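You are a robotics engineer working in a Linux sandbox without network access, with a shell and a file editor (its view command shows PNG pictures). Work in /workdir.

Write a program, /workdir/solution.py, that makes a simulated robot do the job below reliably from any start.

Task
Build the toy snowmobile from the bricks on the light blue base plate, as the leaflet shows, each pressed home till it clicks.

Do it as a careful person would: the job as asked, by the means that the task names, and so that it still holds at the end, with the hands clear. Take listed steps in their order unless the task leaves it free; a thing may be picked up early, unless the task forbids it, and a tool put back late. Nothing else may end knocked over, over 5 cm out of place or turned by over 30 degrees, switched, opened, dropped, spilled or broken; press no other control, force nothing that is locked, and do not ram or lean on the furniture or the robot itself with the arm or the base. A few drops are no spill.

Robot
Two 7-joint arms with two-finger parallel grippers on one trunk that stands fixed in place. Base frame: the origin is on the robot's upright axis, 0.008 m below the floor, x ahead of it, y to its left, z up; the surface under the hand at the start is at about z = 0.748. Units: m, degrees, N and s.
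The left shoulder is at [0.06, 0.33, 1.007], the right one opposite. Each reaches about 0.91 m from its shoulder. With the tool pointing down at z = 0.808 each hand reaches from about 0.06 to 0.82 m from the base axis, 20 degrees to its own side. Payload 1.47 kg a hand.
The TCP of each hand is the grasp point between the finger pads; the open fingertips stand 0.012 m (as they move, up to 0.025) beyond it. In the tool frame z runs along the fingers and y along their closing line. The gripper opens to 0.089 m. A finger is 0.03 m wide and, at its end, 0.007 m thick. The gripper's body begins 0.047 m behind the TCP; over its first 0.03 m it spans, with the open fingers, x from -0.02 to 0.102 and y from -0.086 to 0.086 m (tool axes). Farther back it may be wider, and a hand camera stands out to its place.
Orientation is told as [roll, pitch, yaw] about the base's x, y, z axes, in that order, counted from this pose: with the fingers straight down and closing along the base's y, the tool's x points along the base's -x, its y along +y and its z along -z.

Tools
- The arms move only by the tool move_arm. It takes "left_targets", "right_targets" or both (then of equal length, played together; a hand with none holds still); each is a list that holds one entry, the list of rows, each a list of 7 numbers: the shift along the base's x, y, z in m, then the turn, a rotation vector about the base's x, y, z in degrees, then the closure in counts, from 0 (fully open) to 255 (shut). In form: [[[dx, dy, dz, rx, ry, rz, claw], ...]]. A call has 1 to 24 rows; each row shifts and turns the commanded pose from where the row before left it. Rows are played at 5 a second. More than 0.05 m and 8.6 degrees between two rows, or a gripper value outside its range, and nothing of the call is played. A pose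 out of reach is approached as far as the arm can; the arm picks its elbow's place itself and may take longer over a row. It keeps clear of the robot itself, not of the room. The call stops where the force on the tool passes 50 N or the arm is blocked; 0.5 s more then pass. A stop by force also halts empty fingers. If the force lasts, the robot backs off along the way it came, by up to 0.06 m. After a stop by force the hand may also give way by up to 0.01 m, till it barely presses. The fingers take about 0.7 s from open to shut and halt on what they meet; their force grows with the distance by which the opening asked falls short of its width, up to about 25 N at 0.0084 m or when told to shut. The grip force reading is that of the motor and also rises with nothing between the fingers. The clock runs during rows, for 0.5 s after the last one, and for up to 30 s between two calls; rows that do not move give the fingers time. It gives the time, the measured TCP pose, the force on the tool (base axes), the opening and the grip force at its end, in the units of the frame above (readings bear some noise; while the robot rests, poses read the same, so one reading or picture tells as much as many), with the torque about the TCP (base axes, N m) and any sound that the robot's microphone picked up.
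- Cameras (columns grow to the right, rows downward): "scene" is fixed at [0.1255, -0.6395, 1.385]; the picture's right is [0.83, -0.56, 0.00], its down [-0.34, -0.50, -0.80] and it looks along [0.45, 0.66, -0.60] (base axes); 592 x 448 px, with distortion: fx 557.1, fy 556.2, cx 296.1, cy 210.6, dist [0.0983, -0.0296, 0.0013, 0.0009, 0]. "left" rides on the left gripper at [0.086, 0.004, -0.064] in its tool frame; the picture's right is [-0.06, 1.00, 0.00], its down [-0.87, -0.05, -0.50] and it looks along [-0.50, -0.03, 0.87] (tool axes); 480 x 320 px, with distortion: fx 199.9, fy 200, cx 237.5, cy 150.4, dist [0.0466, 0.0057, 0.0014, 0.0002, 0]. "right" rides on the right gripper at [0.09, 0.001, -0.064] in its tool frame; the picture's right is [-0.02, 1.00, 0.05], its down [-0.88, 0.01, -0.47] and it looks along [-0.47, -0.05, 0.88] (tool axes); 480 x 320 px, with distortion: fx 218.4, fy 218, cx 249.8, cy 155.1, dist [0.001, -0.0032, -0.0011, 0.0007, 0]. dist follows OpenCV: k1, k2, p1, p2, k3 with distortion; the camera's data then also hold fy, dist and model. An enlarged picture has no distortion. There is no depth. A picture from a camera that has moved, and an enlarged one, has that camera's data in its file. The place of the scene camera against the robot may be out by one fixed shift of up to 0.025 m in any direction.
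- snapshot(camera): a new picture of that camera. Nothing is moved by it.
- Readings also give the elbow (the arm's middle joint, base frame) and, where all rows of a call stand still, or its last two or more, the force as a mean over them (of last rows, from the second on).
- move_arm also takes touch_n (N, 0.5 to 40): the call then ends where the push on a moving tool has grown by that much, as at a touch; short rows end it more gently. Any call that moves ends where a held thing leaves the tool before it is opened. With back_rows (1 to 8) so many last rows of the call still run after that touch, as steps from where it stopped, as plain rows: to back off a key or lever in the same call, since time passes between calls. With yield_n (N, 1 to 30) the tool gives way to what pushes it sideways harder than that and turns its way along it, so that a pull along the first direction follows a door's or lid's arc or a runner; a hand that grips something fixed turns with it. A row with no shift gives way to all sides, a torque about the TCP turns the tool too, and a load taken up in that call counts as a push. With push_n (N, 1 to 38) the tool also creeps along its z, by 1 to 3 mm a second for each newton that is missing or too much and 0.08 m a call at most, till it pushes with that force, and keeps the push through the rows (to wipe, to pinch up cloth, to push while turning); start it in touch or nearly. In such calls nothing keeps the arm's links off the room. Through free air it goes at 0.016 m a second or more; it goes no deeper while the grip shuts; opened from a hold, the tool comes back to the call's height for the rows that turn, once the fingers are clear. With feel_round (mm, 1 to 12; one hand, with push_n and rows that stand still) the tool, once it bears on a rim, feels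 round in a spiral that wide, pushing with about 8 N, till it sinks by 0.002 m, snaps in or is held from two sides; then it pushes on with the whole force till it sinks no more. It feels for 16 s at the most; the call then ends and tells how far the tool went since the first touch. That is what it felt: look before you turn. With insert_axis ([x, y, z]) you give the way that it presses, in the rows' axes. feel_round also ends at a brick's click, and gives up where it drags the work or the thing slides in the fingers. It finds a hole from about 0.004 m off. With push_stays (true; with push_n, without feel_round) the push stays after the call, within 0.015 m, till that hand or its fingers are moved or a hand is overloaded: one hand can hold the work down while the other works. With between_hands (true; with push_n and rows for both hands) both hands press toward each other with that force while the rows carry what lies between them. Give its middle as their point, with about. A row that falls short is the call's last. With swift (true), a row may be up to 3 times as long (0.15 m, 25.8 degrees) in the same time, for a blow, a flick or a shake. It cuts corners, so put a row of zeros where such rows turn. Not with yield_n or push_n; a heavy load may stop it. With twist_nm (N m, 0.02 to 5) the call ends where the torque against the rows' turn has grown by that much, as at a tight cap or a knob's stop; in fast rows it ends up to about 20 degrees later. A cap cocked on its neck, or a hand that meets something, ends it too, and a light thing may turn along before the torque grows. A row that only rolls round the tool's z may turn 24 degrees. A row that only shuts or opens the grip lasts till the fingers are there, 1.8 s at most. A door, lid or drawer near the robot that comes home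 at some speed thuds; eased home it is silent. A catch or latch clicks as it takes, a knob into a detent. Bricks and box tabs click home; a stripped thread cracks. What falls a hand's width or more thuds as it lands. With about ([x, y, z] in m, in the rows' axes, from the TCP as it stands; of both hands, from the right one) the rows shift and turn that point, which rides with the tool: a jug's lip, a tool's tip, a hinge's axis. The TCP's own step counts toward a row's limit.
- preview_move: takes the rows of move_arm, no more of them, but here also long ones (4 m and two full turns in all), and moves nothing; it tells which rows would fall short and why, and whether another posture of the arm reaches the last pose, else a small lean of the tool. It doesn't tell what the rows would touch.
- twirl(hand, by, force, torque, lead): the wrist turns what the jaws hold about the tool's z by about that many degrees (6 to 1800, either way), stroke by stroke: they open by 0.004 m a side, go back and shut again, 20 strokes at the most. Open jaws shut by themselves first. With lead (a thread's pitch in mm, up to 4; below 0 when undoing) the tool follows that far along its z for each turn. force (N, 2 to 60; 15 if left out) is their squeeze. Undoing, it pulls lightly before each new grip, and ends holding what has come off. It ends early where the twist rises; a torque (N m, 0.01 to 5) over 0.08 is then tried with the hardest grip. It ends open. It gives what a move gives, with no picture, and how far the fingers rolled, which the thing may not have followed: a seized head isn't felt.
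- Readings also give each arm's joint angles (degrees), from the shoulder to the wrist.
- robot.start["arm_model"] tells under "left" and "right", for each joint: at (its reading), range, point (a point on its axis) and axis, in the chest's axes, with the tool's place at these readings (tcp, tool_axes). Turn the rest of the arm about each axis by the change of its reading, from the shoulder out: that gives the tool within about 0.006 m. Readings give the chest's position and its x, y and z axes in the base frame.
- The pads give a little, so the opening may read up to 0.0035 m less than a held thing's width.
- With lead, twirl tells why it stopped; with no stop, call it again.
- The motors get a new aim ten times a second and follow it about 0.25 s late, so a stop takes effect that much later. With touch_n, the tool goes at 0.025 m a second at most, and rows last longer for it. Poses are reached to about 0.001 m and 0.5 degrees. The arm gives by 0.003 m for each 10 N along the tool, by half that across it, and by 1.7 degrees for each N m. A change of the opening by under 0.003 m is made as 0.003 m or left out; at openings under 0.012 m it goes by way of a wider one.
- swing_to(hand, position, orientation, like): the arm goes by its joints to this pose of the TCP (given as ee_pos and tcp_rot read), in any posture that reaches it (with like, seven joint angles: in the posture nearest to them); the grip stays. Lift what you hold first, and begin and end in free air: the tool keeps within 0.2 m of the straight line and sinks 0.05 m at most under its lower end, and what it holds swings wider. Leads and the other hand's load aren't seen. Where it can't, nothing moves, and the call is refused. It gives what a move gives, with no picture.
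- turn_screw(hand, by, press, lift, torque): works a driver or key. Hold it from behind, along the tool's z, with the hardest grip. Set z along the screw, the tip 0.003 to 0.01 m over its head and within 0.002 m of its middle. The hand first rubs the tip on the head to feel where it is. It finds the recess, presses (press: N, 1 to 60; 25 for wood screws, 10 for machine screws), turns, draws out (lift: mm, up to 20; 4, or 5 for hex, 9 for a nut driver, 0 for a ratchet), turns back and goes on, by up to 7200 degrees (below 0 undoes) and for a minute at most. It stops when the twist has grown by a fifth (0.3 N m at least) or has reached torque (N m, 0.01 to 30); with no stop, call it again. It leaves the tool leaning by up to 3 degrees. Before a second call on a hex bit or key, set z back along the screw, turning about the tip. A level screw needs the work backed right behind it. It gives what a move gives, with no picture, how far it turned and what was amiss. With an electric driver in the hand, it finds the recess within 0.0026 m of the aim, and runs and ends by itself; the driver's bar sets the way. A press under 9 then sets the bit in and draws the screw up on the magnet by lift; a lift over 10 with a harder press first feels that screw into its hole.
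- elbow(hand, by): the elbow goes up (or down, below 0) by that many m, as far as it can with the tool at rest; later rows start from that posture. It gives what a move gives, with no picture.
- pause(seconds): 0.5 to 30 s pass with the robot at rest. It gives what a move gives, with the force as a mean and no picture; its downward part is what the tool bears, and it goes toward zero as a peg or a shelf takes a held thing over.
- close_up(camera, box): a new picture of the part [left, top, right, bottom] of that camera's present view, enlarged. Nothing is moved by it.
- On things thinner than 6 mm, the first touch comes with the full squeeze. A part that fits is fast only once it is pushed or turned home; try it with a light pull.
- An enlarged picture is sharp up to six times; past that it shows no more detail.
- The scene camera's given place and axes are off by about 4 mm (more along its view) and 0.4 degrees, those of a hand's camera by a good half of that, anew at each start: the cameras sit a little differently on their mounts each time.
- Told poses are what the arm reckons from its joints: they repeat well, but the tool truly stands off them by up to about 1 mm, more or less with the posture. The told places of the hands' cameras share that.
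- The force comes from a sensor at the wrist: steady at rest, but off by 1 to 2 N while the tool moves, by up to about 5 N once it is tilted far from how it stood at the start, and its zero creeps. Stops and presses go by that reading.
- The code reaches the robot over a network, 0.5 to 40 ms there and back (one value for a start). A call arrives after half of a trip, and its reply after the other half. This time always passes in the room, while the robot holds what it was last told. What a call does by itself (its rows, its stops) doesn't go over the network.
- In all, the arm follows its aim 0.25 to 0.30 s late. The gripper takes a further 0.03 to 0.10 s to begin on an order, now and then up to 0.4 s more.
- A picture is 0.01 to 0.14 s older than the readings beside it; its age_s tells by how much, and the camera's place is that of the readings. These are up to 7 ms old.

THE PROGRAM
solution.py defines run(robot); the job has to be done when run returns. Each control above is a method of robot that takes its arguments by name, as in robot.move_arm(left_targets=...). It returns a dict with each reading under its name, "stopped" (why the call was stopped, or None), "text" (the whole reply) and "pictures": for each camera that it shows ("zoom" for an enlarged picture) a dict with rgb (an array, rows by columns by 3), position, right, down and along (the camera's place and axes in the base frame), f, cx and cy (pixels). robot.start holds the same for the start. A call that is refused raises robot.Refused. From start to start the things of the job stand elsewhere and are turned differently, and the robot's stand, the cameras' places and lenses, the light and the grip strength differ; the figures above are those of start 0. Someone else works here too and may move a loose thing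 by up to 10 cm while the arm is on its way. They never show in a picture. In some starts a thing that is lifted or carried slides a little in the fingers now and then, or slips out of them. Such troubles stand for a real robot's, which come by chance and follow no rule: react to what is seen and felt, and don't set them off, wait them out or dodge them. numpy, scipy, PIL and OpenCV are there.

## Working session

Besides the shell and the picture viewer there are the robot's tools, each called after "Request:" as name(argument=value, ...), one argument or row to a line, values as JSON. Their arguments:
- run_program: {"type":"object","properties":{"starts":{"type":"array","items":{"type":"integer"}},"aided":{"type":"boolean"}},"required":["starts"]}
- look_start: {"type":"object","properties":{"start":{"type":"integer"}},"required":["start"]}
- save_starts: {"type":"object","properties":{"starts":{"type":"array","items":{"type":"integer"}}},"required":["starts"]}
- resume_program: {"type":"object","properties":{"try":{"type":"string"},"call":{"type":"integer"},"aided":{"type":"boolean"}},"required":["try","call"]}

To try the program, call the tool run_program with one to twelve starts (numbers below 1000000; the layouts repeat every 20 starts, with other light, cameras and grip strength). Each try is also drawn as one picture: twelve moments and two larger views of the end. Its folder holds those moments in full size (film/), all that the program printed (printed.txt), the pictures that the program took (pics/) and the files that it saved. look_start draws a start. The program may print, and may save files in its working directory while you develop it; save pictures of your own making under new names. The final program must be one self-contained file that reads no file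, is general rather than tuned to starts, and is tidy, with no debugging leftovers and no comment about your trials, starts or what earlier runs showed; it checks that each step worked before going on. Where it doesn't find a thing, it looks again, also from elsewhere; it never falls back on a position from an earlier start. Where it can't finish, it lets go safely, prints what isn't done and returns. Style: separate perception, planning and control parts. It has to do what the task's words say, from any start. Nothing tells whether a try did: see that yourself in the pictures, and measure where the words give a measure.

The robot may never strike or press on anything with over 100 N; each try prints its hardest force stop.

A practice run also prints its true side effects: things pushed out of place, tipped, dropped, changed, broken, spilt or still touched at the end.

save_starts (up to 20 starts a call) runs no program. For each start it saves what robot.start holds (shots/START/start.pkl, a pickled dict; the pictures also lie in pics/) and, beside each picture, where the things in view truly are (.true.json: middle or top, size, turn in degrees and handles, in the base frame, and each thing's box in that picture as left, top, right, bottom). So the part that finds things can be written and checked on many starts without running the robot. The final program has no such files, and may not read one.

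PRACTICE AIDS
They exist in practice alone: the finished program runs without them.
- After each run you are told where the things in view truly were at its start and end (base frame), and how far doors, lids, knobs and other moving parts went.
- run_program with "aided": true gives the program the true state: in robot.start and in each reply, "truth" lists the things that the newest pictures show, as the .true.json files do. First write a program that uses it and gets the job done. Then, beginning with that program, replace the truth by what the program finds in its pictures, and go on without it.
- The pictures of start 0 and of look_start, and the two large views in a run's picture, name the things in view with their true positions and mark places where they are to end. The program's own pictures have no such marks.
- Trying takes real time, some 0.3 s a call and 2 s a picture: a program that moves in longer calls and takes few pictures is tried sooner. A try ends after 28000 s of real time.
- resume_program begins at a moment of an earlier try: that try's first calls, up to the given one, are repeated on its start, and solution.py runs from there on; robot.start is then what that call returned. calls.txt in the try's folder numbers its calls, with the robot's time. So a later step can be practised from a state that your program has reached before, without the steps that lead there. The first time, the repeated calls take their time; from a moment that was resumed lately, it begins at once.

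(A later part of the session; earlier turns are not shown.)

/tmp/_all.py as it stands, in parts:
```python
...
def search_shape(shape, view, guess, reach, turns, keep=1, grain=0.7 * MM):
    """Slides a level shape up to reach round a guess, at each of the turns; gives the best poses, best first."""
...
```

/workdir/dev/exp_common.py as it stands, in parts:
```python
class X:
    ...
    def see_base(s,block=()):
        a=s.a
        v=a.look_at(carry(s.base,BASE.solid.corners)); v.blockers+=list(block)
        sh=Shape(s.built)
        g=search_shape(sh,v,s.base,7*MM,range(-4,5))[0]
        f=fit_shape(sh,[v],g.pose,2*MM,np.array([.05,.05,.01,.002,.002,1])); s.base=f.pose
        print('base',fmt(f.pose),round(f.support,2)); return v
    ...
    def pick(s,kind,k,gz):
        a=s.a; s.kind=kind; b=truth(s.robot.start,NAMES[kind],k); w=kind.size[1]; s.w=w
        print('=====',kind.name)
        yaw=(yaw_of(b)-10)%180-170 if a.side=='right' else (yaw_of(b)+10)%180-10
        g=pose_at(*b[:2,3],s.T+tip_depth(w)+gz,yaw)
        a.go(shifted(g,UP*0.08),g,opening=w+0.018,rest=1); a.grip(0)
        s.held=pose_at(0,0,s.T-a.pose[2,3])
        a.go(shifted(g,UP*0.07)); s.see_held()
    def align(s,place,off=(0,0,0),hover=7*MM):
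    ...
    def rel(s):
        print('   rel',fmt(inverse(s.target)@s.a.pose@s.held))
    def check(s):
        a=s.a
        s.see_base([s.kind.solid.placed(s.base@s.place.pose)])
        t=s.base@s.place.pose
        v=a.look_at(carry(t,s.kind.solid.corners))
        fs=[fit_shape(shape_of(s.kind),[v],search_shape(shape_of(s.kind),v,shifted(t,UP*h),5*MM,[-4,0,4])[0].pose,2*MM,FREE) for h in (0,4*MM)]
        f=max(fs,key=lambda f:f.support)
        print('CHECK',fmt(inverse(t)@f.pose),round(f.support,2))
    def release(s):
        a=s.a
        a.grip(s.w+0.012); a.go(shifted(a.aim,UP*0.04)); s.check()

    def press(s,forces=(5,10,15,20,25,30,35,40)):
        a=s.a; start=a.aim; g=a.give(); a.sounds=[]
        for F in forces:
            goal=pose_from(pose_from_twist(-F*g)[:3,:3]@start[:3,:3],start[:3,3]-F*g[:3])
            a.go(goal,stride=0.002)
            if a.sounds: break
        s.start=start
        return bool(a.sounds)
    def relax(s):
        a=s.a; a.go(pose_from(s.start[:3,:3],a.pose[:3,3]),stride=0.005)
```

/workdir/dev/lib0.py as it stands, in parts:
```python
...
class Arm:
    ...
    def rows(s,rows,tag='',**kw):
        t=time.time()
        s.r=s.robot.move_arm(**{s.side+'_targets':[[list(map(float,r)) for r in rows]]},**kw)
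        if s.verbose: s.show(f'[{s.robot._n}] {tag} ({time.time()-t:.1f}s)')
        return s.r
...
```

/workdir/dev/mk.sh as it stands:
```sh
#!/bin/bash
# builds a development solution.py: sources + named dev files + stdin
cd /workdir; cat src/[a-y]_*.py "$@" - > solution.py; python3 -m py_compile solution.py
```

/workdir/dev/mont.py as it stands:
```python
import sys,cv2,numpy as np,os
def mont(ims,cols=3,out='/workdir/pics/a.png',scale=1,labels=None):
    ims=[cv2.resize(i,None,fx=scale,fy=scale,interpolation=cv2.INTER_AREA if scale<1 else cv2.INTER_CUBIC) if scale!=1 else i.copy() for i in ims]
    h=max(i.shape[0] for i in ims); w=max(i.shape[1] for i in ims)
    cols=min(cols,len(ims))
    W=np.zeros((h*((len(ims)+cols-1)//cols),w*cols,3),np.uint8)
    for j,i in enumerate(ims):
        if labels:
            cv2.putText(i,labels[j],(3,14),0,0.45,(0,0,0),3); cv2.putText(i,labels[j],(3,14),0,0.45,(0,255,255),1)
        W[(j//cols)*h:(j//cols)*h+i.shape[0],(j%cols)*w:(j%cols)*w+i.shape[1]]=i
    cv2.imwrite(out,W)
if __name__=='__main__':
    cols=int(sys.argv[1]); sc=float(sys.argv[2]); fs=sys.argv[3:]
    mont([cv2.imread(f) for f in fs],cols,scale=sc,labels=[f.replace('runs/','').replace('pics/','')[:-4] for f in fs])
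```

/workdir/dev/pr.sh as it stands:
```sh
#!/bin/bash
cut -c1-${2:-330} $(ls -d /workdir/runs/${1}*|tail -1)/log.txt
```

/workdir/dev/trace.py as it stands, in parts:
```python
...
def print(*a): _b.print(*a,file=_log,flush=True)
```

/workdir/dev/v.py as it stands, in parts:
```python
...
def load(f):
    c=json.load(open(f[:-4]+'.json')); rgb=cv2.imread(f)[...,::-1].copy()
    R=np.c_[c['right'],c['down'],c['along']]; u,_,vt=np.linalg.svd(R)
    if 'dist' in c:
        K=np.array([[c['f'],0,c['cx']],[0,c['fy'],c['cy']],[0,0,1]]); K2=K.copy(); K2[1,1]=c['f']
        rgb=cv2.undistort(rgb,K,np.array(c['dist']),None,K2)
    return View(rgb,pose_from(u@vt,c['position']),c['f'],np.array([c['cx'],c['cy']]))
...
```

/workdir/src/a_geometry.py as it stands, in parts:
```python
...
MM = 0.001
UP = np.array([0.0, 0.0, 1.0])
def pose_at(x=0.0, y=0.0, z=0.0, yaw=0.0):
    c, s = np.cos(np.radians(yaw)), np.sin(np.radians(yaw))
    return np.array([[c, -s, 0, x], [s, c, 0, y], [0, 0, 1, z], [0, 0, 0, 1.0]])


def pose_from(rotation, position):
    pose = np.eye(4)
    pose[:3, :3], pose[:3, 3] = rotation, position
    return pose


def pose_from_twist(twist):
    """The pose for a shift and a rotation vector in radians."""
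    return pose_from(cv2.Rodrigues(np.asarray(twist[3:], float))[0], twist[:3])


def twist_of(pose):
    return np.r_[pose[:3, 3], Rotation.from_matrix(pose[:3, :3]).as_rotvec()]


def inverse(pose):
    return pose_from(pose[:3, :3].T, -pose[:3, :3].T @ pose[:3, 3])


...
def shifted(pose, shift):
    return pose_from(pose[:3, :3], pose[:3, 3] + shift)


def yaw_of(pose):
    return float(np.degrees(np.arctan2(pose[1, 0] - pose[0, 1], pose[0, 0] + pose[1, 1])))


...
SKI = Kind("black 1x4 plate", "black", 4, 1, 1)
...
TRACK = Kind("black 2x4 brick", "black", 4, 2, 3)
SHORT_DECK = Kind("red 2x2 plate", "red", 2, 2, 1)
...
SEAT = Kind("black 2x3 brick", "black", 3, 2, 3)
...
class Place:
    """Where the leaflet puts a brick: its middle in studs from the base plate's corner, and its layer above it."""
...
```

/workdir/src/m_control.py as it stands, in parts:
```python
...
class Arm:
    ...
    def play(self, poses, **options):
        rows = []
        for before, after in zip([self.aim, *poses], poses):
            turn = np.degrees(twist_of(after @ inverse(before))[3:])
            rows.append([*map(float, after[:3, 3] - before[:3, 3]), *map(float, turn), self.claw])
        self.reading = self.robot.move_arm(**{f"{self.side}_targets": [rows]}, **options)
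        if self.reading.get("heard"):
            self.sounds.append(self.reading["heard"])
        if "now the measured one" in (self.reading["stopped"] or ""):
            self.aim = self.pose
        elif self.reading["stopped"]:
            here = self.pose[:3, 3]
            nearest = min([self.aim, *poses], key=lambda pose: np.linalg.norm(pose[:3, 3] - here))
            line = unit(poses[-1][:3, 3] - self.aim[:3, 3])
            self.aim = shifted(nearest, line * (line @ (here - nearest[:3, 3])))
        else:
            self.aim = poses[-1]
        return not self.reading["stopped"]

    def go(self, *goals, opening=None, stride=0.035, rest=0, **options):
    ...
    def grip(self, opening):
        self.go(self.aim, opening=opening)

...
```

```bash
cd /workdir && dev/pr.sh 009 400
```

```text
  [1] r [ 420.1 -149.7  849.9] [-0.1,-0.2,-30.1] d[ 0.1  0.3 -0.1] F[0.2,-0.1,0.1] w3.5   
tiny rows
  [2] r [ 419.8 -147.9  849.7] [-0.1,-0.2,-30.1] d[-1.2 -1.3 -0.3] F[0.1,-0.1,-0.2] w3.5   
  [3] r [ 420.  -144.5  849.8] [-0.1,-0.2,-30.1] d[-1.9 -1.2 -0.2] F[-0.1,-0.1,0.0] w3.5   
  [4] r [ 420.5 -142.2  849.7] [-0.1,-0.2,-30.1] d[-2.4 -2.3 -0.3] F[-0.1,0.1,-0.3] w3.5   
  [5] r [ 417.2 -152.5  849.8] [-0.1,-0.2,-30.1] d[-2.8 -2.5 -0.2] F[0.0,0.4,-0.2] w3.5   
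air press
  [6] r [ 415.9 -152.6  847.2] [-0.5,0.2,-30.1] d[-2.8 -1.9 -0. ] F[0.2,0.2,0.3] w3.5   
  [7] r [ 415.  -154.3  843.5] [-0.5,0.2,-30.1] d[-2.3 -3.  -0.9] F[-0.1,0.2,-0.5] w3.5   
  [8] r [ 413.3 -154.7  841.6] [-0.8,0.5,-30.1] d[-2.7 -2.7 -0. ] F[0.2,0.0,-0.5] w3.5   
  [9] r [ 412.1 -154.6  838.3] [-0.8,0.5,-30.1] d[-2.5 -2.  -0.5] F[0.0,0.0,0.2] w3.5   
  [10] r [ 410.  -155.6  836.1] [-1.1,0.9,-30.1] d[-3.3 -2.3  0.1] F[0.0,0.1,-0.3] w3.5   
  [11] r [ 409.  -156.8  833. ] [-1.1,0.9,-30.1] d[-2.9 -2.9 -0.2] F[0.0,0.1,0.0] w3.5   
  [12] r [ 408.1 -157.   830.3] [-1.4,1.2,-30.1] d[-2.5 -2.4 -0.1] F[0.0,0.2,-0.1] w3.5   
  [13] r [ 405.8 -157.4  827.5] [-1.4,1.2,-30.1] d[-3.4 -2.1 -0.1] F[-0.1,-0.2,-0.4] w3.5   
  [14] r [ 417.3 -151.4  850.1] [-0.3,0.0,-30.1] d[-2.7 -1.4  0.1] F[-0.1,0.2,-0.2] w3.5   
  [15] r [ 416.7 -152.   849.8] [-0.2,0.0,-30.1] d[-3.3 -2.  -0.2] F[0.2,0.2,-0.2] w3.5   
  [16] r [ 415.6 -152.1  846.6] [-0.2,0.0,-30.1] d[-3.1 -1.4 -0.6] F[-0.1,0.1,-0.3] w3.5   
  [17] r [ 414.2 -153.4  843.4] [-0.5,0.4,-30.1] d[-3.1 -2.1 -1. ] F[0.2,0.3,-0.1] w3.5   
  [18] r [ 412.3 -153.7  841.4] [-0.5,0.4,-30.1] d[-3.7 -1.7 -0.2] F[0.2,0.3,-0.2] w3.5   
  [19] r [ 411.5 -154.   838.1] [-0.8,0.7,-30.1] d[-3.1 -1.4 -0.7] F[0.3,0.0,-0.4] w3.5   
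  [20] r [ 410.1 -155.3  835.5] [-0.8,0.7,-30.1] d[-3.2 -2.  -0.5] F[0.1,0.1,-0.2] w3.5   
  [21] r [ 408.4 -156.1  832.2] [-1.5,0.8,-30.1] d[-3.5 -2.2 -1. ] F[-0.1,0.2,0.0] w3.5   
  [22] r [ 407.2 -156.1  830.1] [-1.5,0.8,-30.1] d[-3.4 -1.5 -0.3] F[0.0,0.0,-0.1] w3.5   
  [23] r [ 405.5 -156.9  827.8] [-1.8,1.1,-30.1] d[-3.7 -1.7  0.2] F[-0.2,0.1,-0.2] w3.5   
  [24] r [ 416.1 -151.5  849.7] [0.0,-0.2,-30.1] d[-3.9 -1.5 -0.3] F[-0.1,0.2,-0.3] w3.5   
  [25] r [ 416.4 -151.1  849.5] [0.0,-0.2,-30.1] d[-3.6 -1.1 -0.5] F[0.4,0.1,-0.4] w3.5   
table press
  [26] r [ 416.5 -151.   779.4] [-0.1,-0.1,-30.2] d[-3.5 -1.  -0.6] F[0.1,0.0,-0.1] w3.5   
  [27] r [ 416.5 -151.5  772.3] [0.0,-0.2,-30.1] d[-3.5 -1.5  0. ] F[0.0,0.1,0.2] w3.5 {'touch_n': 2} STOP 
stopped in row 9 (right hand): the force on the tool changed by as much as was asked; the commanded pose now lies on the row's line, as far along as the tool got
  [28] r [ 416.4 -151.7  772.2] [0.1,0.0,-30.1] d[-0.7 -0.3  5. ] F[0.4,0.6,8.6] w3.3   
  [29] r [ 416.4 -151.7  772.2] [0.0,-0.1,-30.1] d[ 2.1  1.1 10.1] F[2.2,1.1,16.3] w3.3   
  [30] r [ 416.4 -151.7  772.2] [0.0,0.0,-30.1] d[ 5.   2.5 15.2] F[3.0,0.1,25.4] w3.3   
  [31] r [ 416.4 -151.7  772.1] [0.1,0.0,-30.1] d[ 7.8  3.8 20.1] F[3.0,0.6,34.4] w3.5   
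t: 49.6
left_ee_pos: [0.4087, 0.2159, 1.0251]
left_tcp_rot: [-0.1, 0.0, 0.0]
left_contact_force: [-0.4, -0.6, -0.2]
left_moment: [0.1, -0.06, 0.0]
left_grip_width: 0.0889
left_finger_force: 0.1
left_joint angles: [30.7, -21.9, -10.8, 128.7, -4.1, 73.0, -158.1]
left_elbow: [0.0121, 0.3699, 1.2978]
right_ee_pos: [0.4164, -0.1517, 0.7721]
right_tcp_rot: [0.1, 0.0, -30.1]
right_contact_force: [3.0, 0.6, 34.4]
right_moment: [0.03, -0.02, 0.04]
right_grip_width: 0.0035
right_finger_force: 0.0
right_joint angles: [22.3, 9.0, 4.1, 143.9, -1.3, 27.1, -122.4]
right_elbow: [0.149, -0.29, 1.288]
right joints allow a turn about the tool's z of: [340.0, -60.0]
chest position: [-0.0005, 0.0002, 1.0069]
chest axes: [[1.0, 0.0, 0.0004], [0.0, 1.0, -0.0002], [-0.0004, 0.0002, 1.0]]
  [32] r [ 416.  -151.9  772.2] [0.1,0.0,-30.1] d[-4.  -1.9 -0.1] F[0.1,0.0,0.0] w3.5   
  [33] r [ 416.1 -152.   849.9] [0.1,0.1,-30.1] d[-3.9 -2.  -0.1] F[0.1,0.0,-0.2] w3.5   
  [34] r [ 416.4 -151.7  779.9] [0.0,0.1,-30.1] d[-3.6 -1.7 -0.1] F[0.1,0.1,-0.1] w3.5   
  [35] r [ 416.  -151.7  772.1] [0.1,0.0,-30.1] d[-4.  -1.7  0. ] F[0.1,0.0,0.0] w3.5 {'touch_n': 2} STOP 
stopped in row 10 (right hand): the force on the tool changed by as much as was asked; the commanded pose now lies on the row's line, as far along as the tool got
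  [36] r [ 415.9 -151.9  772.1] [0.0,0.0,-30.1] d[-1.2 -0.5  5.1] F[0.5,0.5,8.4] w3.3   
  [37] r [ 415.9 -151.8  772.1] [-0.1,-0.1,-30.1] d[ 1.6  0.9 10.1] F[0.9,1.2,17.6] w3.3   
  [38] r [ 415.9 -151.9  772. ] [0.0,-0.1,-30.1] d[ 4.5  2.2 15.1] F[3.2,0.3,25.5] w3.3   
  [39] r [ 415.8 -152.   772. ] [0.1,0.0,-30.1] d[ 7.2  3.4 20.2] F[2.7,0.5,34.7] w3.3   
  [40] r [ 415.5 -152.1  772.3] [0.2,0.1,-30.1] d[-4.5 -2.1  0.2] F[0.0,0.2,0.0] w3.5   
  [41] r [ 415.8 -152.8  850.3] [0.2,0.1,-30.1] d[-4.2 -2.8  0.3] F[-0.1,0.2,-0.1] w3.5   
  [42] r [ 415.9 -152.5  780.4] [0.1,0.1,-30.1] d[-4.1 -2.5  0.4] F[0.1,0.4,-0.3] w3.5   
  [43] r [ 415.6 -152.4  772.4] [0.1,0.1,-30.1] d[-4.4 -2.4  0. ] F[-0.1,0.3,0.0] w3.5 {'touch_n': 2} STOP 
stopped in row 10 (right hand): the force on the tool changed by as much as was asked; the commanded pose now lies on the row's line, as far along as the tool got
  [44] r [ 415.5 -152.5  772.3] [0.0,-0.1,-30.1] d[-1.6 -1.2  5. ] F[0.6,0.7,9.1] w3.3   
  [45] r [ 415.5 -152.5  772.3] [0.1,0.0,-30.1] d[ 1.2  0.2 10. ] F[0.8,-0.4,17.7] w3.3   
  [46] r [ 415.6 -152.4  772.2] [-0.2,0.0,-30.1] d[ 4.2  1.6 15. ] F[2.9,0.6,25.8] w3.3   
  [47] r [ 415.6 -152.4  772.2] [-0.1,0.0,-30.1] d[ 7.1  3.  20.1] F[3.8,-0.9,34.5] w3.3   
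  [48] r [ 414.9 -151.3  772.2] [-0.2,-0.2,-30.1] d[-5.1 -1.3 -0.2] F[-0.1,0.2,0.5] w3.5   
  [49] r [ 414.6 -152.2  850.3] [-0.2,-0.2,-30.1] d[-5.4 -2.2  0.3] F[-0.2,0.4,0.0] w3.5   
```

```bash
cd /workdir && python3 - <<'EOF'
import re
s=open('src/m_control.py').read()
old=s[s.index("        rows = []\n        for before, after"):s.index("        self.reading = self.robot.move_arm(")]
new='''        rows, aims = [], [self.aim]
        for pose in poses:
            shift = np.round(pose[:3, 3] - aims[-1][:3, 3], 4)
            turn = np.round(np.degrees(twist_of(pose @ inverse(aims[-1]))[3:]), 1)
            rows.append([*map(float, shift), *map(float, turn), self.claw])
            aims.append(nudged(aims[-1], np.r_[shift, np.radians(turn)]))
        poses = aims[1:]
'''
s=s.replace(old,new)
open('src/m_control.py','w').write(s)
s=open('src/a_geometry.py').read()
s=s.replace('''def yaw_of(pose):''','''def nudged(pose, twist):
    """The pose shifted, and turned about its own origin, by a twist along the axes of the base frame."""
    return pose_from(pose_from_twist(twist)[:3, :3] @ pose[:3, :3], pose[:3, 3] + twist[:3])


def yaw_of(pose):''')
open('src/a_geometry.py','w').write(s)
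s=open('dev/exp_common.py').read()
s=s.replace("g=search_shape(sh,v,s.base,7*MM","s.base=pose_at(*s.base[:3,3],yaw_of(s.base)); g=search_shape(sh,v,s.base,7*MM")
s=s.replace("        s.start=start\n","        s.start=start; print('PRESS',F,a.force,a.sounds)\n")
open('dev/exp_common.py','w').write(s)
EOF
dev/mk.sh dev/trace.py dev/exp_common.py <<'EOF'
def run(robot):
    x=X(robot); a=x.a
    for kind,k,gz,place,offs in ((TRACK,0,6,Place(0,TRACK,3,3,0),[(0,0,4),(0,0,2.5),(0,0,1.5),(0,0,0)]),(SEAT,0,6,Place(0,SEAT,2.5,3,3),[(0,2.2,0),(0,1.5,0),(0,1,0),(0,0,0)]),(SHORT_DECK,0,4.4,Place(0,SHORT_DECK,8,4,0),[(0,0,0)])):
        x.pick(kind,k,gz*MM)
        for off in offs:
            print('--- off',off)
            x.align(place,off)
            if a.opening<0.01: return
            ok=x.press((5,10,15,20,25,30,35)); x.rel(); x.relax(); x.rel()
            if ok: break
        x.release()
    x.pick(SKI,1,1*MM)
    x.align(Place(0,SKI,8,1.5,0))
    x.release()
    a.grip(0.004)
    t=x.base@x.place.pose@pose_at(yaw=180)
    a.go(shifted(t,UP*(0.024+0.018)))
    a.go(shifted(t,UP*(0.024+0.008)),stride=0.001,touch_n=2)
    x.press(); x.relax()
    a.go(shifted(a.aim,UP*0.04)); a.grip(0.04); x.check()
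EOF
```

```text
(no output)
```

Request:
run_program(
  starts=[20],
  aided=true,
)

```text
start 20: the program ran to its end; ended at 166 s after 156 calls; force stops 0; side effects: none; picture: runs/010_start20/film.png
truly, at the start (base frame, m): light blue base plate middle [0.51, -0.061, 0.753], turned 173.0 degrees; black one-by-four building plate middle [0.419, 0.22, 0.753], turned 109.0 degrees; black one-by-four building plate middle [0.529, -0.244, 0.753], turned 109.0 degrees; grey two-by-four building plate middle [0.454, 0.316, 0.753], turned 106.0 degrees; black two-by-four brick middle [0.587, -0.258, 0.759], turned 84.0 degrees; grey two-by-four brick middle [0.663, -0.294, 0.759], turned -34.0 degrees; red two-by-six building plate middle [0.652, 0.303, 0.753], turned 104.0 degrees; red two-by-two building plate middle [0.413, -0.243, 0.753], turned 55.0 degrees; black two-by-three brick middle [0.42, -0.308, 0.759], turned 162.0 degrees; red two-by-two brick middle [0.647, -0.002, 0.759], turned 92.0 degrees; red two-by-three sloped brick middle [0.572, 0.243, 0.759], turned 163.0 degrees; white two-by-two sloped brick middle [0.644, 0.135, 0.759], turned 100.0 degrees; green two-by-two brick middle [0.519, 0.037, 0.759], turned 118.0 degrees; yellow two-by-two brick middle [0.52, 0.104, 0.759], turned -88.0 degrees; leaflet middle [0.834, 0.003, 0.88], turned -101.0 degrees
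truly, at the end (base frame, m): light blue base plate middle [0.506, -0.063, 0.753], turned 174.0 degrees; black one-by-four building plate middle [0.419, 0.22, 0.753], turned 109.0 degrees; black one-by-four building plate middle [0.458, -0.034, 0.763], turned 175.0 degrees; grey two-by-four building plate middle [0.454, 0.316, 0.753], turned 106.0 degrees; black two-by-four brick middle [0.538, -0.066, 0.766], turned 174.0 degrees; grey two-by-four brick middle [0.663, -0.294, 0.759], turned -34.0 degrees; red two-by-six building plate middle [0.652, 0.303, 0.753], turned 104.0 degrees; red two-by-two building plate middle [0.455, -0.074, 0.763], turned 174.0 degrees; black two-by-three brick middle [0.544, -0.066, 0.789], turned 174.0 degrees; red two-by-two brick middle [0.647, -0.002, 0.759], turned 92.0 degrees; red two-by-three sloped brick middle [0.572, 0.243, 0.759], turned 163.0 degrees; white two-by-two sloped brick middle [0.644, 0.135, 0.759], turned 100.0 degrees; green two-by-two brick middle [0.519, 0.037, 0.759], turned 118.0 degrees; yellow two-by-two brick middle [0.52, 0.104, 0.759], turned -88.0 degrees; leaflet middle [0.834, 0.003, 0.88], turned -101.0 degrees
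```

```bash
cd /workdir && dev/pr.sh 010 160
```

```text
===== black 2x4 brick
  [1] r [ 587.2 -258.2  778.5] [-0.2,0.1,-95.8] d[ 0.2 -0.2  0. ] F[0.1,-0.3,-0.2] w49.9   
  [2] r [ 587.2 -258.1  778.7] [-0.2,0.1,-95.8] d[ 0.2 -0.1  0.2] F[0.0,0.0,-0.5] w31.7   
  [3] r [ 586.6 -257.9  847.8] [-0.3,0.0,-95.8] d[-0.4  0.1 -0.7] F[-0.1,0.1,-0.5] w31.7   
held [ -2.04   0.9  -34.35] [0.2  0.48 0.16] 0.71
--- off (0, 0, 4)
  [5] r [543.8 -65.4 813.6] [-0.2,-0.5,-3.2] d[ 0.3  0.4 -0.2] F[0.1,-0.3,-0.1] w31.7   
held [ -1.92   0.91 -34.49] [0.36 0.4  0.2 ] 0.64
base [506.11 -60.99 745.29] [  0.01  -0.03 172.64] 0.73
  [8] r [539.9 -65.8 793.1] [-0.3,-0.4,-3.6] d[ 0.4  0.1 -0.1] F[0.0,0.0,0.0] w31.7   
   rel [0.39 0.17 6.92] [ 0.06 -0.03  3.96]
  [9] r [540.1 -65.5 789.4] [-0.3,-0.3,-3.6] d[0.6 0.4 0. ] F[0.0,0.1,0.3] w31.7 {'touch_n': 2} STOP 
   rel [0.49 0.49 3.22] [0.07 0.07 3.96]
  [10] r [539.4 -66.  789.1] [-0.1,-0.1,-3.7] d[1.4 0.8 3.1] F[1.0,1.0,3.6] w31.7   
  [11] r [539.5 -65.9 789. ] [-0.2,0.1,-3.7] d[3.  1.7 6.4] F[0.8,-0.4,10.1] w31.7   
  [12] r [539.5 -66.  789. ] [-0.1,0.1,-3.7] d[4.5 2.5 9.8] F[1.1,-0.6,14.6] w31.7   
  [13] r [539.4 -66.  788.9] [-0.2,-0.1,-3.7] d[ 6.   3.3 13.1] F[0.5,0.4,17.9] w31.7   
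  [14] r [539.4 -66.  788.9] [-0.3,-0.1,-3.8] d[ 7.5  4.2 16.5] F[0.4,-0.1,23.1] w31.7   
  [15] r [539.3 -66.1 788.8] [-0.1,-0.4,-3.8] d[ 8.9  4.9 19.8] F[1.3,0.5,26.6] w31.7   
  [16] r [539.3 -66.  788.7] [-0.3,-0.3,-3.8] d[10.4  5.9 23.1] F[2.8,0.2,30.7] w31.7   
PRESS 35 [ 2.8  0.2 30.7] []
   rel [-0.23 -0.1   2.52] [0.07 0.07 3.76]
  [17] r [538.9 -66.1 788.7] [-0.3,-0.3,-3.8] d[-0.4 -0.1  0. ] F[0.0,0.2,0.4] w31.7   
   rel [-0.62 -0.25  2.52] [0.07 0.07 3.76]
--- off (0, 0, 2.5)
  [18] r [540.1 -65.1 811.1] [-0.3,-0.2,-5.3] d[ 0.6  0.8 -0.1] F[0.2,0.3,-0.3] w31.7   
held [ -1.96   0.93 -34.16] [0.54 0.76 0.26] 0.66
base [506.04 -60.96 745.65] [  0.01  -0.02 172.71] 0.71
  [21] r [538.9 -65.5 792.9] [-0.7,-0.8,-5.3] d[-0.3  0.3 -0.3] F[0.2,0.1,-0.4] w31.7   
   rel [-0.34  0.13  6.67] [-0.15 -0.05  2.24]
  [22] r [539.3 -65.2 789.2] [-0.6,-0.8,-5.3] d[0.1 0.6 0. ] F[0.2,0.3,0.2] w31.7 {'touch_n': 2} STOP 
   rel [0.02 0.54 2.97] [-0.05 -0.05  2.24]
  [23] r [539.  -65.6 789. ] [-0.4,-0.4,-5.3] d[1.3 1.1 3.2] F[1.0,0.8,3.6] w31.7   
  [24] r [539.  -65.8 789.1] [-0.2,-0.5,-5.3] d[2.8 1.7 6.7] F[0.8,0.3,8.1] w31.7   
  [25] r [539.2 -65.7 789. ] [0.0,-0.5,-4.8] d[ 4.5  2.7 10. ] F[1.5,0.8,13.1] w31.7   
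  [26] r [539.2 -65.5 789. ] [-0.4,-0.4,-4.9] d[ 6.1  3.7 13.4] F[0.6,-0.1,17.3] w31.7   
  [27] r [539.  -65.6 788.9] [-0.3,-0.7,-4.9] d[ 7.4  4.5 16.7] F[-0.1,0.4,23.0] w31.7   
  [28] r [539.  -65.6 788.8] [-0.4,-0.8,-4.9] d[ 8.9  5.3 20. ] F[1.7,0.3,26.6] w31.7   
  [29] r [539.  -65.6 788.8] [-0.3,-0.8,-4.9] d[10.4  6.2 23.4] F[2.6,0.9,30.4] w31.7   
PRESS 35 [ 2.6  0.9 30.4] []
   rel [-0.24  0.27  2.58] [ 0.25 -0.05  2.64]
  [30] r [538.7 -65.6 788.7] [-0.4,-0.7,-4.9] d[-0.3 -0.  -0.1] F[-0.1,0.1,0.1] w31.7   
   rel [-0.59  0.17  2.48] [0.15 0.05 2.64]
--- off (0, 0, 1.5)
  [31] r [539.8 -65.6 810.8] [-0.4,-0.7,-5.9] d[ 0.6  0.2 -0.4] F[-0.1,-0.1,-0.1] w31.7   
held [ -2.03   0.93 -33.88] [0.53 1.12 0.23] 0.64
base [505.81 -60.86 745.63] [  0.01  -0.02 172.72] 0.71
  [34] r [539.3 -65.3 793.1] [-0.7,-1.3,-5.9] d[0.4 0.4 0.2] F[-0.4,0.1,-0.5] w31.7   
   rel [0.51 0.32 7.15] [-0.16 -0.19  1.6 ]
  [35] r [539.3 -65.3 788.4] [-0.7,-1.3,-5.9] d[0.4 0.4 0. ] F[0.2,0.3,-0.5] w31.7 {'touch_n': 2} STOP 
   rel [0.51 0.32 2.45] [-0.16 -0.19  1.6 ]
  [36] r [538.7 -65.6 787.8] [-0.7,-1.0,-5.9] d[1.3 1.  2.8] F[0.6,0.5,3.6] w31.7   
  [37] r [538.6 -65.6 787.6] [-0.5,-1.2,-5.9] d[2.7 1.8 6. ] F[1.4,0.5,7.9] w31.7   
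  [38] r [538.7 -65.5 787.4] [-0.9,-1.0,-5.9] d[4.4 2.8 9.2] F[0.7,1.1,11.8] w31.7   
  [39] r [538.4 -65.5 787.4] [-0.7,-1.2,-5.9] d[ 5.6  3.6 12.6] F[1.5,0.7,16.1] w31.7   
  [40] r [538.5 -65.8 787.2] [-0.4,-0.9,-5.9] d[ 7.2  4.2 15.8] F[2.7,2.1,19.2] w31.7   
  [41] r [538.2 -65.8 784.5] [-0.3,-1.0,-5.9] d[ 8.4  5.1 16.5] F[4.0,3.0,19.9] w31.7   ['heard: click']
PRESS 30 [ 4.   3.  19.9] ['click']
   rel [-0.7  -0.08 -1.44] [0.24 0.11 1.61]
  [42] r [538.5 -65.7 784.7] [-0.7,-0.9,-5.9] d[0.3 0.1 0.2] F[0.0,-0.1,0.6] w31.7   
   rel [-0.47 -0.18 -1.24] [-0.16  0.21  1.6 ]
  [43] r [538.6 -65.6 784.6] [-0.7,-0.9,-5.9] d[0.4 0.2 0.1] F[0.2,0.1,-0.2] w43.6   
  [44] r [538.2 -65.3 824.5] [-0.6,-1.0,-5.9] d[0.  0.5 0. ] F[-0.2,0.0,-0.6] w43.6   
base [503.71 -62.09 745.63] [  0.    -0.03 174.32] 0.71
CHECK [-1.15  0.06 -2.  ] [ 0.01 -0.33  0.05] 0.67
===== black 2x3 brick
  [47] r [ 420.3 -308.   778.1] [0.0,0.0,-18.0] d[ 0.3 -0.  -0.4] F[0.1,-0.1,-0.2] w49.5   
  [48] r [ 420.2 -307.9  778.2] [0.0,0.0,-18.0] d[ 0.2  0.1 -0.3] F[0.1,-0.2,-0.4] w31.7   
  [49] r [ 419.5 -307.7  848.2] [0.0,0.0,-17.9] d[-0.5  0.3 -0.3] F[0.0,0.1,-0.3] w31.7   
held [ -1.65   0.89 -34.06] [0.13 0.66 0.3 ] 0.62
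--- off (0, 2.2, 0)
  [51] r [544.7 -64.8 830.6] [-0.2,-0.7,-6.1] d[-0.2 -0.   0.3] F[-0.1,0.4,0.1] w31.7   
held [ -1.58   0.83 -34.13] [-0.09  0.58  0.2 ] 0.6
base [503.72 -61.89 745.42] [  0.01  -0.02 174.3 ] 0.69
  [54] r [545.5 -64.7 812.2] [-0.2,-0.6,-6.1] d[ 0.6 -0.   0.1] F[0.1,0.1,-0.2] w31.7   
   rel [0.62 2.07 7.05] [-0.27 -0.04 -0.2 ]
  [55] r [545.1 -64.4 808.3] [-0.2,-0.6,-6.1] d[0.2 0.3 0. ] F[-0.1,0.3,0.0] w31.7 {'touch_n': 2} STOP 
   rel [0.2  2.33 3.15] [-0.27 -0.04 -0.2 ]
  [56] r [545.  -64.3 808.3] [-0.3,-0.6,-6.1] d[1.6 1.2 3.5] F[-0.3,-0.2,4.4] w31.7   
  [57] r [544.9 -64.4 808.2] [-0.1,-0.3,-6.0] d[2.9 2.  6.8] F[1.0,0.6,9.4] w31.7   
  [58] r [544.8 -64.4 808.2] [-0.1,-0.4,-6.0] d[ 4.3  2.8 10.3] F[2.1,0.6,13.0] w31.7   
  [59] r [545.  -64.4 808. ] [-0.1,-0.2,-5.9] d[ 6.   3.6 13.5] F[1.7,0.6,17.8] w31.7   
  [60] r [544.9 -64.4 807.9] [0.0,-0.4,-5.9] d[ 7.3  4.4 16.9] F[2.9,1.9,21.2] w31.7   
  [61] r [544.8 -64.3 807.8] [-0.1,-0.6,-5.9] d[ 8.7  5.4 20.2] F[1.9,0.8,26.4] w31.7   
  [62] r [544.6 -64.3 807.7] [-0.1,-0.7,-5.9] d[10.   6.2 23.6] F[1.9,1.4,29.7] w31.7   
PRESS 35 [ 1.9  1.4 29.7] []
   rel [-0.25  2.43  2.55] [-0.17 -0.14 -0.  ]
  [63] r [544.5 -63.6 807.5] [0.1,-0.4,-5.8] d[-0.1  0.7 -0.2] F[0.0,0.4,-0.4] w31.7   
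   rel [-0.6   3.24  2.36] [0.03 0.16 0.1 ]
--- off (0, 1.5, 0)
  [64] r [545.3 -65.9 829.5] [0.2,-0.4,-5.9] d[ 0.5 -0.5 -0.6] F[0.1,0.2,-0.5] w31.7   
held [ -1.61   0.79 -33.73] [-0.32  0.95  0.18] 0.59
base [502.79 -62.15 745.82] [  0.01  -0.02 174.33] 0.69
  [67] r [543.6 -65.9 812.1] [0.3,-0.9,-5.8] d[-0.1 -0.2 -0.1] F[-0.2,0.3,0.0] w31.7   
   rel [-0.11  1.25  6.94] [-0.01  0.03  0.05]
  [68] r [544.  -65.7 807.4] [0.3,-0.9,-5.8] d[ 0.3 -0.   0. ] F[-0.2,0.1,0.3] w31.7 {'touch_n': 2} STOP 
   rel [0.27 1.49 2.24] [-0.01  0.03  0.05]
  [69] r [543.7 -65.7 807.3] [0.2,-0.6,-5.8] d[1.5 0.8 3.3] F[1.1,0.4,3.8] w31.7   
  [70] r [543.6 -65.7 807.4] [0.3,-0.7,-5.8] d[2.8 1.7 6.9] F[0.8,1.0,9.3] w31.7   
  [71] r [543.6 -65.7 807.4] [0.2,-0.8,-5.8] d[ 4.3  2.5 10.3] F[2.1,2.1,13.2] w31.7   
  [72] r [543.7 -65.7 807.3] [0.2,-0.5,-5.8] d[ 5.9  3.3 13.7] F[-0.6,-0.4,20.6] w31.7   
  [73] r [543.5 -65.6 807.1] [0.1,-0.9,-5.8] d[ 7.2  4.3 16.9] F[3.2,2.7,20.8] w31.7   
  [74] r [543.6 -65.8 807. ] [0.4,-0.8,-5.8] d[ 8.7  4.9 20.3] F[0.1,0.4,26.6] w31.7   
  [75] r [543.5 -65.7 807. ] [0.2,-0.9,-5.8] d[10.1  5.8 23.7] F[0.8,1.2,32.1] w31.7   
PRESS 35 [ 0.8  1.2 32.1] []
   rel [-0.22  1.38  1.84] [-0.11  0.03  0.05]
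  [76] r [543.9 -65.9 806.9] [0.3,-0.7,-5.8] d[ 0.4 -0.2 -0.1] F[0.1,0.4,0.1] w31.7   
   rel [0.08 1.28 1.75] [-0.01  0.23  0.05]
--- off (0, 1, 0)
  [77] r [544.3 -66.1 830.4] [0.3,-0.8,-5.8] d[0.6 0.1 0.2] F[-0.2,0.4,-0.3] w31.7   
held [ -1.68   0.75 -33.31] [-0.59  1.13  0.19] 0.61
base [502.55 -62.35 745.57] [  0.01  -0.02 174.31] 0.69
  [80] r [544.  -66.3 811.6] [0.4,-1.2,-5.8] d[0.6 0.2 0.1] F[0.0,0.4,-0.1] w31.7   
   rel [0.65 1.16 7.12] [-0.19 -0.1   0.09]
  [81] r [543.4 -66.  807.5] [0.4,-1.2,-5.8] d[0.  0.5 0. ] F[0.0,0.2,0.0] w31.7 {'touch_n': 2} STOP 
   rel [0.03 1.4  3.02] [-0.19 -0.1   0.09]
  [82] r [543.5 -66.1 807.3] [0.3,-0.8,-5.7] d[1.6 1.2 3.2] F[0.5,1.2,4.1] w31.7   
  [83] r [543.4 -66.1 807.4] [0.4,-1.0,-5.8] d[3.  2.1 6.8] F[0.8,1.0,9.5] w31.7   
  [84] r [543.3 -66.2 807.4] [0.5,-1.0,-5.7] d[ 4.3  2.8 10.2] F[2.0,1.7,12.9] w31.7   
  [85] r [543.4 -66.2 807.4] [0.5,-0.8,-5.7] d[ 5.9  3.6 13.7] F[3.1,1.9,17.9] w31.7   
  [86] r [543.4 -66.2 807.2] [0.5,-0.9,-5.9] d[ 7.4  4.5 16.9] F[1.2,1.6,23.4] w31.7   
  [87] r [543.3 -66.1 807. ] [0.4,-1.2,-5.9] d[ 8.8  5.4 20.1] F[2.1,1.7,25.3] w31.7   
  [88] r [543.3 -66.3 807. ] [0.7,-1.1,-5.9] d[10.2  6.  23.6] F[2.2,2.3,29.5] w31.7   
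PRESS 35 [ 2.2  2.3 29.5] []
   rel [-0.1   1.27  2.53] [ 0.11  0.   -0.  ]
  [89] r [543.  -66.3 806.8] [0.5,-1.1,-5.9] d[-0.3 -0.  -0.2] F[-0.5,0.5,0.1] w31.7   
   rel [-0.4   1.12  2.32] [-0.09  0.   -0.01]
--- off (0, 0, 0)
  [90] r [543.3 -67.  829.5] [0.6,-1.1,-5.9] d[0.  0.5 0. ] F[0.0,0.3,0.0] w31.7   
held [ -1.66   0.7  -33.  ] [-0.8   1.51  0.19] 0.64
base [502.44 -62.15 745.61] [  0.02  -0.02 174.33] 0.68
  [93] r [542.8 -67.2 811.4] [0.7,-1.6,-5.9] d[-0.1  0.1  0.2] F[-0.2,0.2,0.0] w31.7   
   rel [-0.08  0.06  7.18] [-0.08 -0.12 -0.02]
  [94] r [542.9 -67.  806.9] [0.7,-1.6,-5.9] d[0.  0.3 0. ] F[-0.3,0.6,0.2] w31.7 {'touch_n': 2} STOP 
   rel [0.   0.27 2.68] [-0.08 -0.12 -0.02]
  [95] r [543.1 -66.9 806.8] [0.7,-1.2,-5.9] d[1.7 1.2 3.3] F[-0.2,0.0,4.0] w31.7   
  [96] r [543.  -67.  806.8] [0.8,-1.4,-5.9] d[3.1 2.  6.8] F[0.1,0.3,9.5] w31.7   
  [97] r [543.1 -67.  806.8] [0.7,-1.2,-5.9] d[ 4.7  2.8 10.2] F[1.3,1.4,12.6] w31.7   
  [98] r [542.9 -67.  806.8] [0.8,-1.4,-5.9] d[ 5.9  3.6 13.6] F[1.6,0.9,18.4] w31.7   
  [99] r [543.1 -67.  806.7] [0.7,-1.2,-5.9] d[ 7.6  4.5 17. ] F[0.7,1.1,23.0] w31.7   
  [100] r [543.  -66.9 806.6] [0.6,-1.4,-5.9] d[ 9.   5.4 20.3] F[2.2,1.2,25.9] w31.7   
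  [101] r [542.9 -66.9 806.6] [0.6,-1.5,-5.9] d[10.4  6.2 23.8] F[2.6,2.2,31.1] w31.7   
PRESS 35 [ 2.6  2.2 31.1] []
   rel [-0.06  0.32  2.38] [-0.18 -0.02 -0.03]
  [102] r [542.8 -66.8 806.5] [0.6,-1.4,-5.9] d[-0.1  0.1 -0.1] F[-0.3,0.1,0.7] w31.7   
   rel [-0.23  0.41  2.28] [-0.18  0.08 -0.03]
  [103] r [542.8 -66.8 806.5] [0.6,-1.4,-5.9] d[-0.1  0.1 -0.1] F[-0.2,0.4,-0.1] w43.6   
  [104] r [542.5 -66.6 847. ] [0.6,-1.4,-5.9] d[-0.4  0.3  0.4] F[0.2,0.4,-0.2] w43.6   
base [502.07 -62.37 745.68] [  0.01  -0.02 174.3 ] 0.71
CHECK [ 0.09 -0.38  1.57] [ 0.11 -0.24 -0.03] 0.7
===== red 2x2 plate
  [107] r [ 413.  -243.2  776.9] [-0.1,0.1,-125.0] d[ 0.  -0.2 -0. ] F[-0.4,0.3,0.2] w49.5   
  [108] r [ 413.9 -242.9  779.1] [0.1,0.2,-125.0] d[0.9 0.1 2.2] F[-0.7,-0.1,4.7] w25.3   
  [109] r [ 412.9 -242.5  846.7] [-0.1,0.1,-125.0] d[-0.1  0.5 -0.2] F[0.1,0.5,0.3] w25.3   
held [ -0.47   0.87 -35.26] [-0.25  0.19  0.05] 0.69
--- off (0, 0, 0)
  [111] r [452.9 -74.1 812.4] [0.1,-0.2,-6.0] d[-0.1  0.5  0. ] F[-0.1,0.4,0.2] w25.3   
held [ -0.3    0.83 -35.19] [-0.2  -0.28  0.12] 0.67
base [502.5  -61.75 744.61] [ -0.04  -0.08 174.31] 0.63
  [114] r [454.2 -74.  793.2] [0.0,0.3,-5.6] d[ 0.6 -0.   0. ] F[0.1,0.4,0.2] w25.3   
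   rel [ 0.65 -0.13  6.95] [-0.24 -0.06  0.21]
  [115] r [453.6 -73.9 789.7] [0.0,0.3,-5.6] d[0.  0.1 0. ] F[-0.1,0.3,0.2] w25.3 {'touch_n': 2} STOP 
   rel [ 0.05 -0.09  3.45] [-0.24 -0.06  0.21]
  [116] r [453.9 -73.8 789.7] [0.1,0.3,-5.6] d[1.7 1.1 2.9] F[0.3,0.6,5.0] w25.3   
  [117] r [453.7 -73.8 789.6] [0.1,0.0,-5.6] d[2.9 1.9 5.7] F[0.2,0.5,9.4] w25.3   
  [118] r [453.8 -73.8 789.6] [0.1,0.1,-5.6] d[4.4 2.8 8.6] F[0.8,1.6,13.9] w25.3   
  [119] r [453.9 -73.8 789.5] [0.1,0.5,-5.6] d[ 5.9  3.6 11.4] F[0.8,1.0,16.8] w25.3   
  [120] r [453.9 -73.9 789.5] [0.3,0.5,-5.5] d[ 7.3  4.4 14.3] F[1.3,1.8,21.2] w25.3   
  [121] r [453.8 -73.9 789.4] [0.2,0.4,-5.8] d[ 8.6  5.2 17.1] F[0.3,0.6,26.9] w25.3   
  [122] r [453.8 -73.9 789.3] [0.2,0.4,-5.8] d[10.   6.1 19.9] F[1.2,1.4,30.9] w25.3   
PRESS 35 [ 1.2  1.4 30.9] []
   rel [0.19 0.05 3.05] [-0.04  0.04  0.01]
  [123] r [453.7 -74.1 789.3] [0.3,0.3,-5.7] d[-0.1 -0.2 -0. ] F[-0.1,0.6,0.1] w25.3   
   rel [ 0.17 -0.1   3.06] [ 0.06 -0.06  0.11]
  [124] r [453.6 -74.2 789.2] [0.3,0.4,-5.7] d[-0.2 -0.3 -0.1] F[-0.2,0.3,-0.1] w43.6   
  [125] r [453.2 -73.3 829. ] [0.3,0.3,-5.7] d[-0.6  0.6 -0.3] F[0.0,0.5,0.2] w43.6   
base [502.22 -62.16 744.57] [  0.   -0.1 174.2] 0.63
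CHECK [-0.43 -0.07  1.61] [-0.17  1.24 -0.1 ] 0.65
===== black 1x4 plate
  [128] r [ 529.5 -244.1  773.2] [-0.1,0.2,-71.2] d[ 0.5 -0.1 -0.7] F[-0.1,0.6,-0.1] w33.7   
  [129] r [ 529.8 -244.   774.1] [-0.1,0.2,-71.2] d[ 0.8 -0.   0.2] F[-0.2,0.5,-0.3] w15.6   
  [130] r [ 529.1 -244.2  844.1] [-0.1,0.2,-71.3] d[ 0.1 -0.2  0.2] F[-0.2,0.5,0.0] w15.6   
held [ -1.02   0.8  -30.57] [-0.19 -0.47  0.19] 0.71
  [132] r [458.6 -33.9 806.3] [0.2,0.6,-6.0] d[ 0.5  0.6 -0.3] F[-0.2,0.9,-0.2] w15.6   
held [ -0.86   0.57 -30.71] [-1.   -0.39 -0.15] 0.58
base [502.39 -62.18 744.86] [  0.01  -0.07 174.32] 0.59
  [135] r [458.2 -34.9 788.5] [0.9,0.6,-5.4] d[ 0.2 -0.1 -0.5] F[-0.2,0.3,-0.2] w15.6   
   rel [ 0.13 -0.18  6.5 ] [-0.09  0.13  0.12]
  [136] r [458.5 -34.9 785. ] [0.9,0.6,-5.4] d[ 0.5 -0.1  0. ] F[-0.3,0.3,0.3] w15.6 {'touch_n': 2} STOP 
   rel [ 0.43 -0.15  3.  ] [-0.09  0.13  0.12]
  [137] r [458.4 -34.9 784.9] [0.9,0.6,-5.4] d[ 0.4 -0.1 -0.1] F[-0.2,0.7,0.0] w27.9   
  [138] r [457.8 -34.3 824.7] [0.9,0.6,-5.4] d[-0.2  0.5 -0.3] F[-0.1,0.7,-0.4] w27.9   
base [503.19 -61.61 744.93] [  0.03  -0.09 174.33] 0.63
CHECK [-1.69  0.54 -1.67] [-0.43  3.12  0.29] 0.66
  [141] r [458.1 -34.1 824.9] [0.9,0.6,-5.4] d[ 0.1  0.7 -0.1] F[0.1,0.7,-0.4] w3.5   
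  [142] r [458.2 -32.7 793.8] [0.0,0.2,-5.9] d[0.4 0.3 0.4] F[-0.1,0.5,-0.6] w3.5   
  [143] r [458.1 -32.8 793.2] [0.0,0.2,-5.9] d[0.3 0.2 0. ] F[0.1,0.7,0.0] w3.5 {'touch_n': 2} STOP 
  [144] r [457.8 -33.5 792.8] [-0.3,0.0,-5.9] d[1.3 0.5 2.7] F[-0.7,0.5,5.9] w0.0   
  [145] r [457.8 -33.5 792.8] [-0.2,-0.1,-5.9] d[2.7 1.4 5.7] F[0.7,0.6,9.2] w0.0   
  [146] r [457.7 -33.5 792.7] [-0.1,-0.2,-5.9] d[3.9 2.4 8.7] F[0.4,-0.5,14.1] w0.0   
  [147] r [457.8 -33.5 792.7] [-0.1,-0.1,-5.9] d[ 5.4  3.4 11.7] F[0.9,0.2,18.3] w0.0   
  [148] r [457.8 -33.4 792.7] [-0.3,0.0,-5.9] d[ 6.7  4.4 14.8] F[0.0,0.6,23.4] w0.0   
  [149] r [457.7 -33.5 792.7] [-0.1,-0.2,-5.9] d[ 8.   5.3 17.8] F[1.1,1.0,26.9] w0.0   
  [150] r [457.8 -33.5 792.6] [-0.1,-0.1,-5.9] d[ 9.4  6.3 20.8] F[2.2,0.7,31.0] w0.0   
  [151] r [457.8 -33.4 792.6] [-0.5,0.0,-5.9] d[10.8  7.4 23.8] F[2.2,1.7,35.5] w0.0   
PRESS 40 [ 2.2  1.7 35.5] []
  [152] r [457.5 -33.4 793.3] [-0.1,0.1,-5.8] d[0. 0. 0.] F[0.2,0.2,0.9] w3.5  STOP ['stopped in row 6 (right hand): the held thing left the tool; the commanded
  [153] r [457.4 -34.  809. ] [-0.2,0.1,-5.8] d[0. 0. 0.] F[0.0,0.7,-0.5] w4.8  STOP ['stopped in row 1 (right hand): the held thing left the tool; the commande
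  [154] r [457.3 -33.8 809.1] [-0.2,0.1,-5.8] d[-0.1  0.2  0.1] F[0.0,0.7,-0.3] w39.6   
base [502.84 -61.6  744.84] [  0.05  -0.11 174.4 ] 0.59
CHECK [-0.58  0.14  0.45] [0.62 1.44 0.83] 0.68
```

```bash
cd /workdir && ls runs/010_start20/pics | tr '\n' ' '; python3 - <<'EOF'
import json,glob,numpy as np,collections
H=collections.defaultdict(list)
for f in glob.glob('shots/*/pics/*scene*.true.json'):
    d=json.load(open(f))
    d=d if isinstance(d,list) else d.get('things',d)
    for t in d:
        if 'foot_top_z' in t: H[t['name']].append([t['foot_top_z'][1]-t['foot_top_z'][0],2*(t['centre'][2]-t['foot_top_z'][0]),*t['size']])
for k,v in H.items(): print(k,len(v),np.round(np.mean(v,axis=0)*1000,2))
EOF
cat > /tmp/t.py <<'EOF'
exec(open('/workdir/dev/v.py').read())
fs=sorted(glob.glob('/workdir/runs/010_start20/pics/*zoom.png'))
a=[cv2.resize(cv2.imread(fs[i]),None,fx=1.6,fy=1.6,interpolation=cv2.INTER_CUBIC) for i in (0,10,22,26)]
cv2.imwrite('/workdir/pics/a.png',np.vstack([np.hstack(a[:2]),np.hstack(a[2:])]))
EOF
python3 /tmp/t.py
```

```text
000_left.json 000_left.png 000_right.json 000_right.png 000_scene.json 000_scene.png 005_zoom.json 005_zoom.png 007_zoom.json 007_zoom.png 008_zoom.json 008_zoom.png 023_zoom.json 023_zoom.png 024_zoom.json 024_zoom.png 038_zoom.json 038_zoom.png 039_zoom.json 039_zoom.png 053_zoom.json 053_zoom.png 054_zoom.json 054_zoom.png 059_zoom.json 059_zoom.png 061_zoom.json 061_zoom.png 062_zoom.json 062_zoom.png 077_zoom.json 077_zoom.png 078_zoom.json 078_zoom.png 092_zoom.json 092_zoom.png 093_zoom.json 093_zoom.png 107_zoom.json 107_zoom.png 108_zoom.json 108_zoom.png 123_zoom.json 123_zoom.png 124_zoom.json 124_zoom.png 129_zoom.json 129_zoom.png 132_zoom.json 132_zoom.png 133_zoom.json 133_zoom.png 147_zoom.json 147_zoom.png 148_zoom.json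 148_zoom.png 153_zoom.json 153_zoom.png 155_zoom.json 155_zoom.png 156_zoom.json 156_zoom.png 162_zoom.json 162_zoom.png 163_zoom.json 163_zoom.png 180_zoom.json 180_zoom.png 181_zoom.json 181_zoom.png light blue base plate 20 [ 10.55  10.7  160.    96.    11.  ]
black one-by-four building plate 40 [10.55 10.7  64.   16.   11.  ]
grey two-by-four building plate 20 [10.55 10.7  64.   32.   11.  ]
black two-by-four brick 20 [23.45 23.2  64.   32.   23.  ]
grey two-by-four brick 20 [23.45 23.2  64.   32.   23.  ]
red two-by-six building plate 20 [10.55 10.7  96.   32.   11.  ]
red two-by-two building plate 20 [10.55 10.7  32.   32.   11.  ]
black two-by-three brick 20 [23.45 23.2  48.   32.   23.  ]
red two-by-two brick 20 [23.45 23.2  32.   32.   23.  ]
red two-by-three sloped brick 20 [23.45 23.2  48.   32.   23.  ]
white two-by-two sloped brick 20 [23.45 23.2  32.   32.   23.  ]
green two-by-two brick 20 [23.45 23.2  32.   32.   23.  ]
yellow two-by-two brick 20 [23.45 23.2  32.   32.   23.  ]
leaflet 5 [265.6 266.  420.  193.  265. ]
white peg tub 1 [ 38.  38. 112.  98.  38.]
yellow peg 1 [15. 14. 84. 21. 15.]
```

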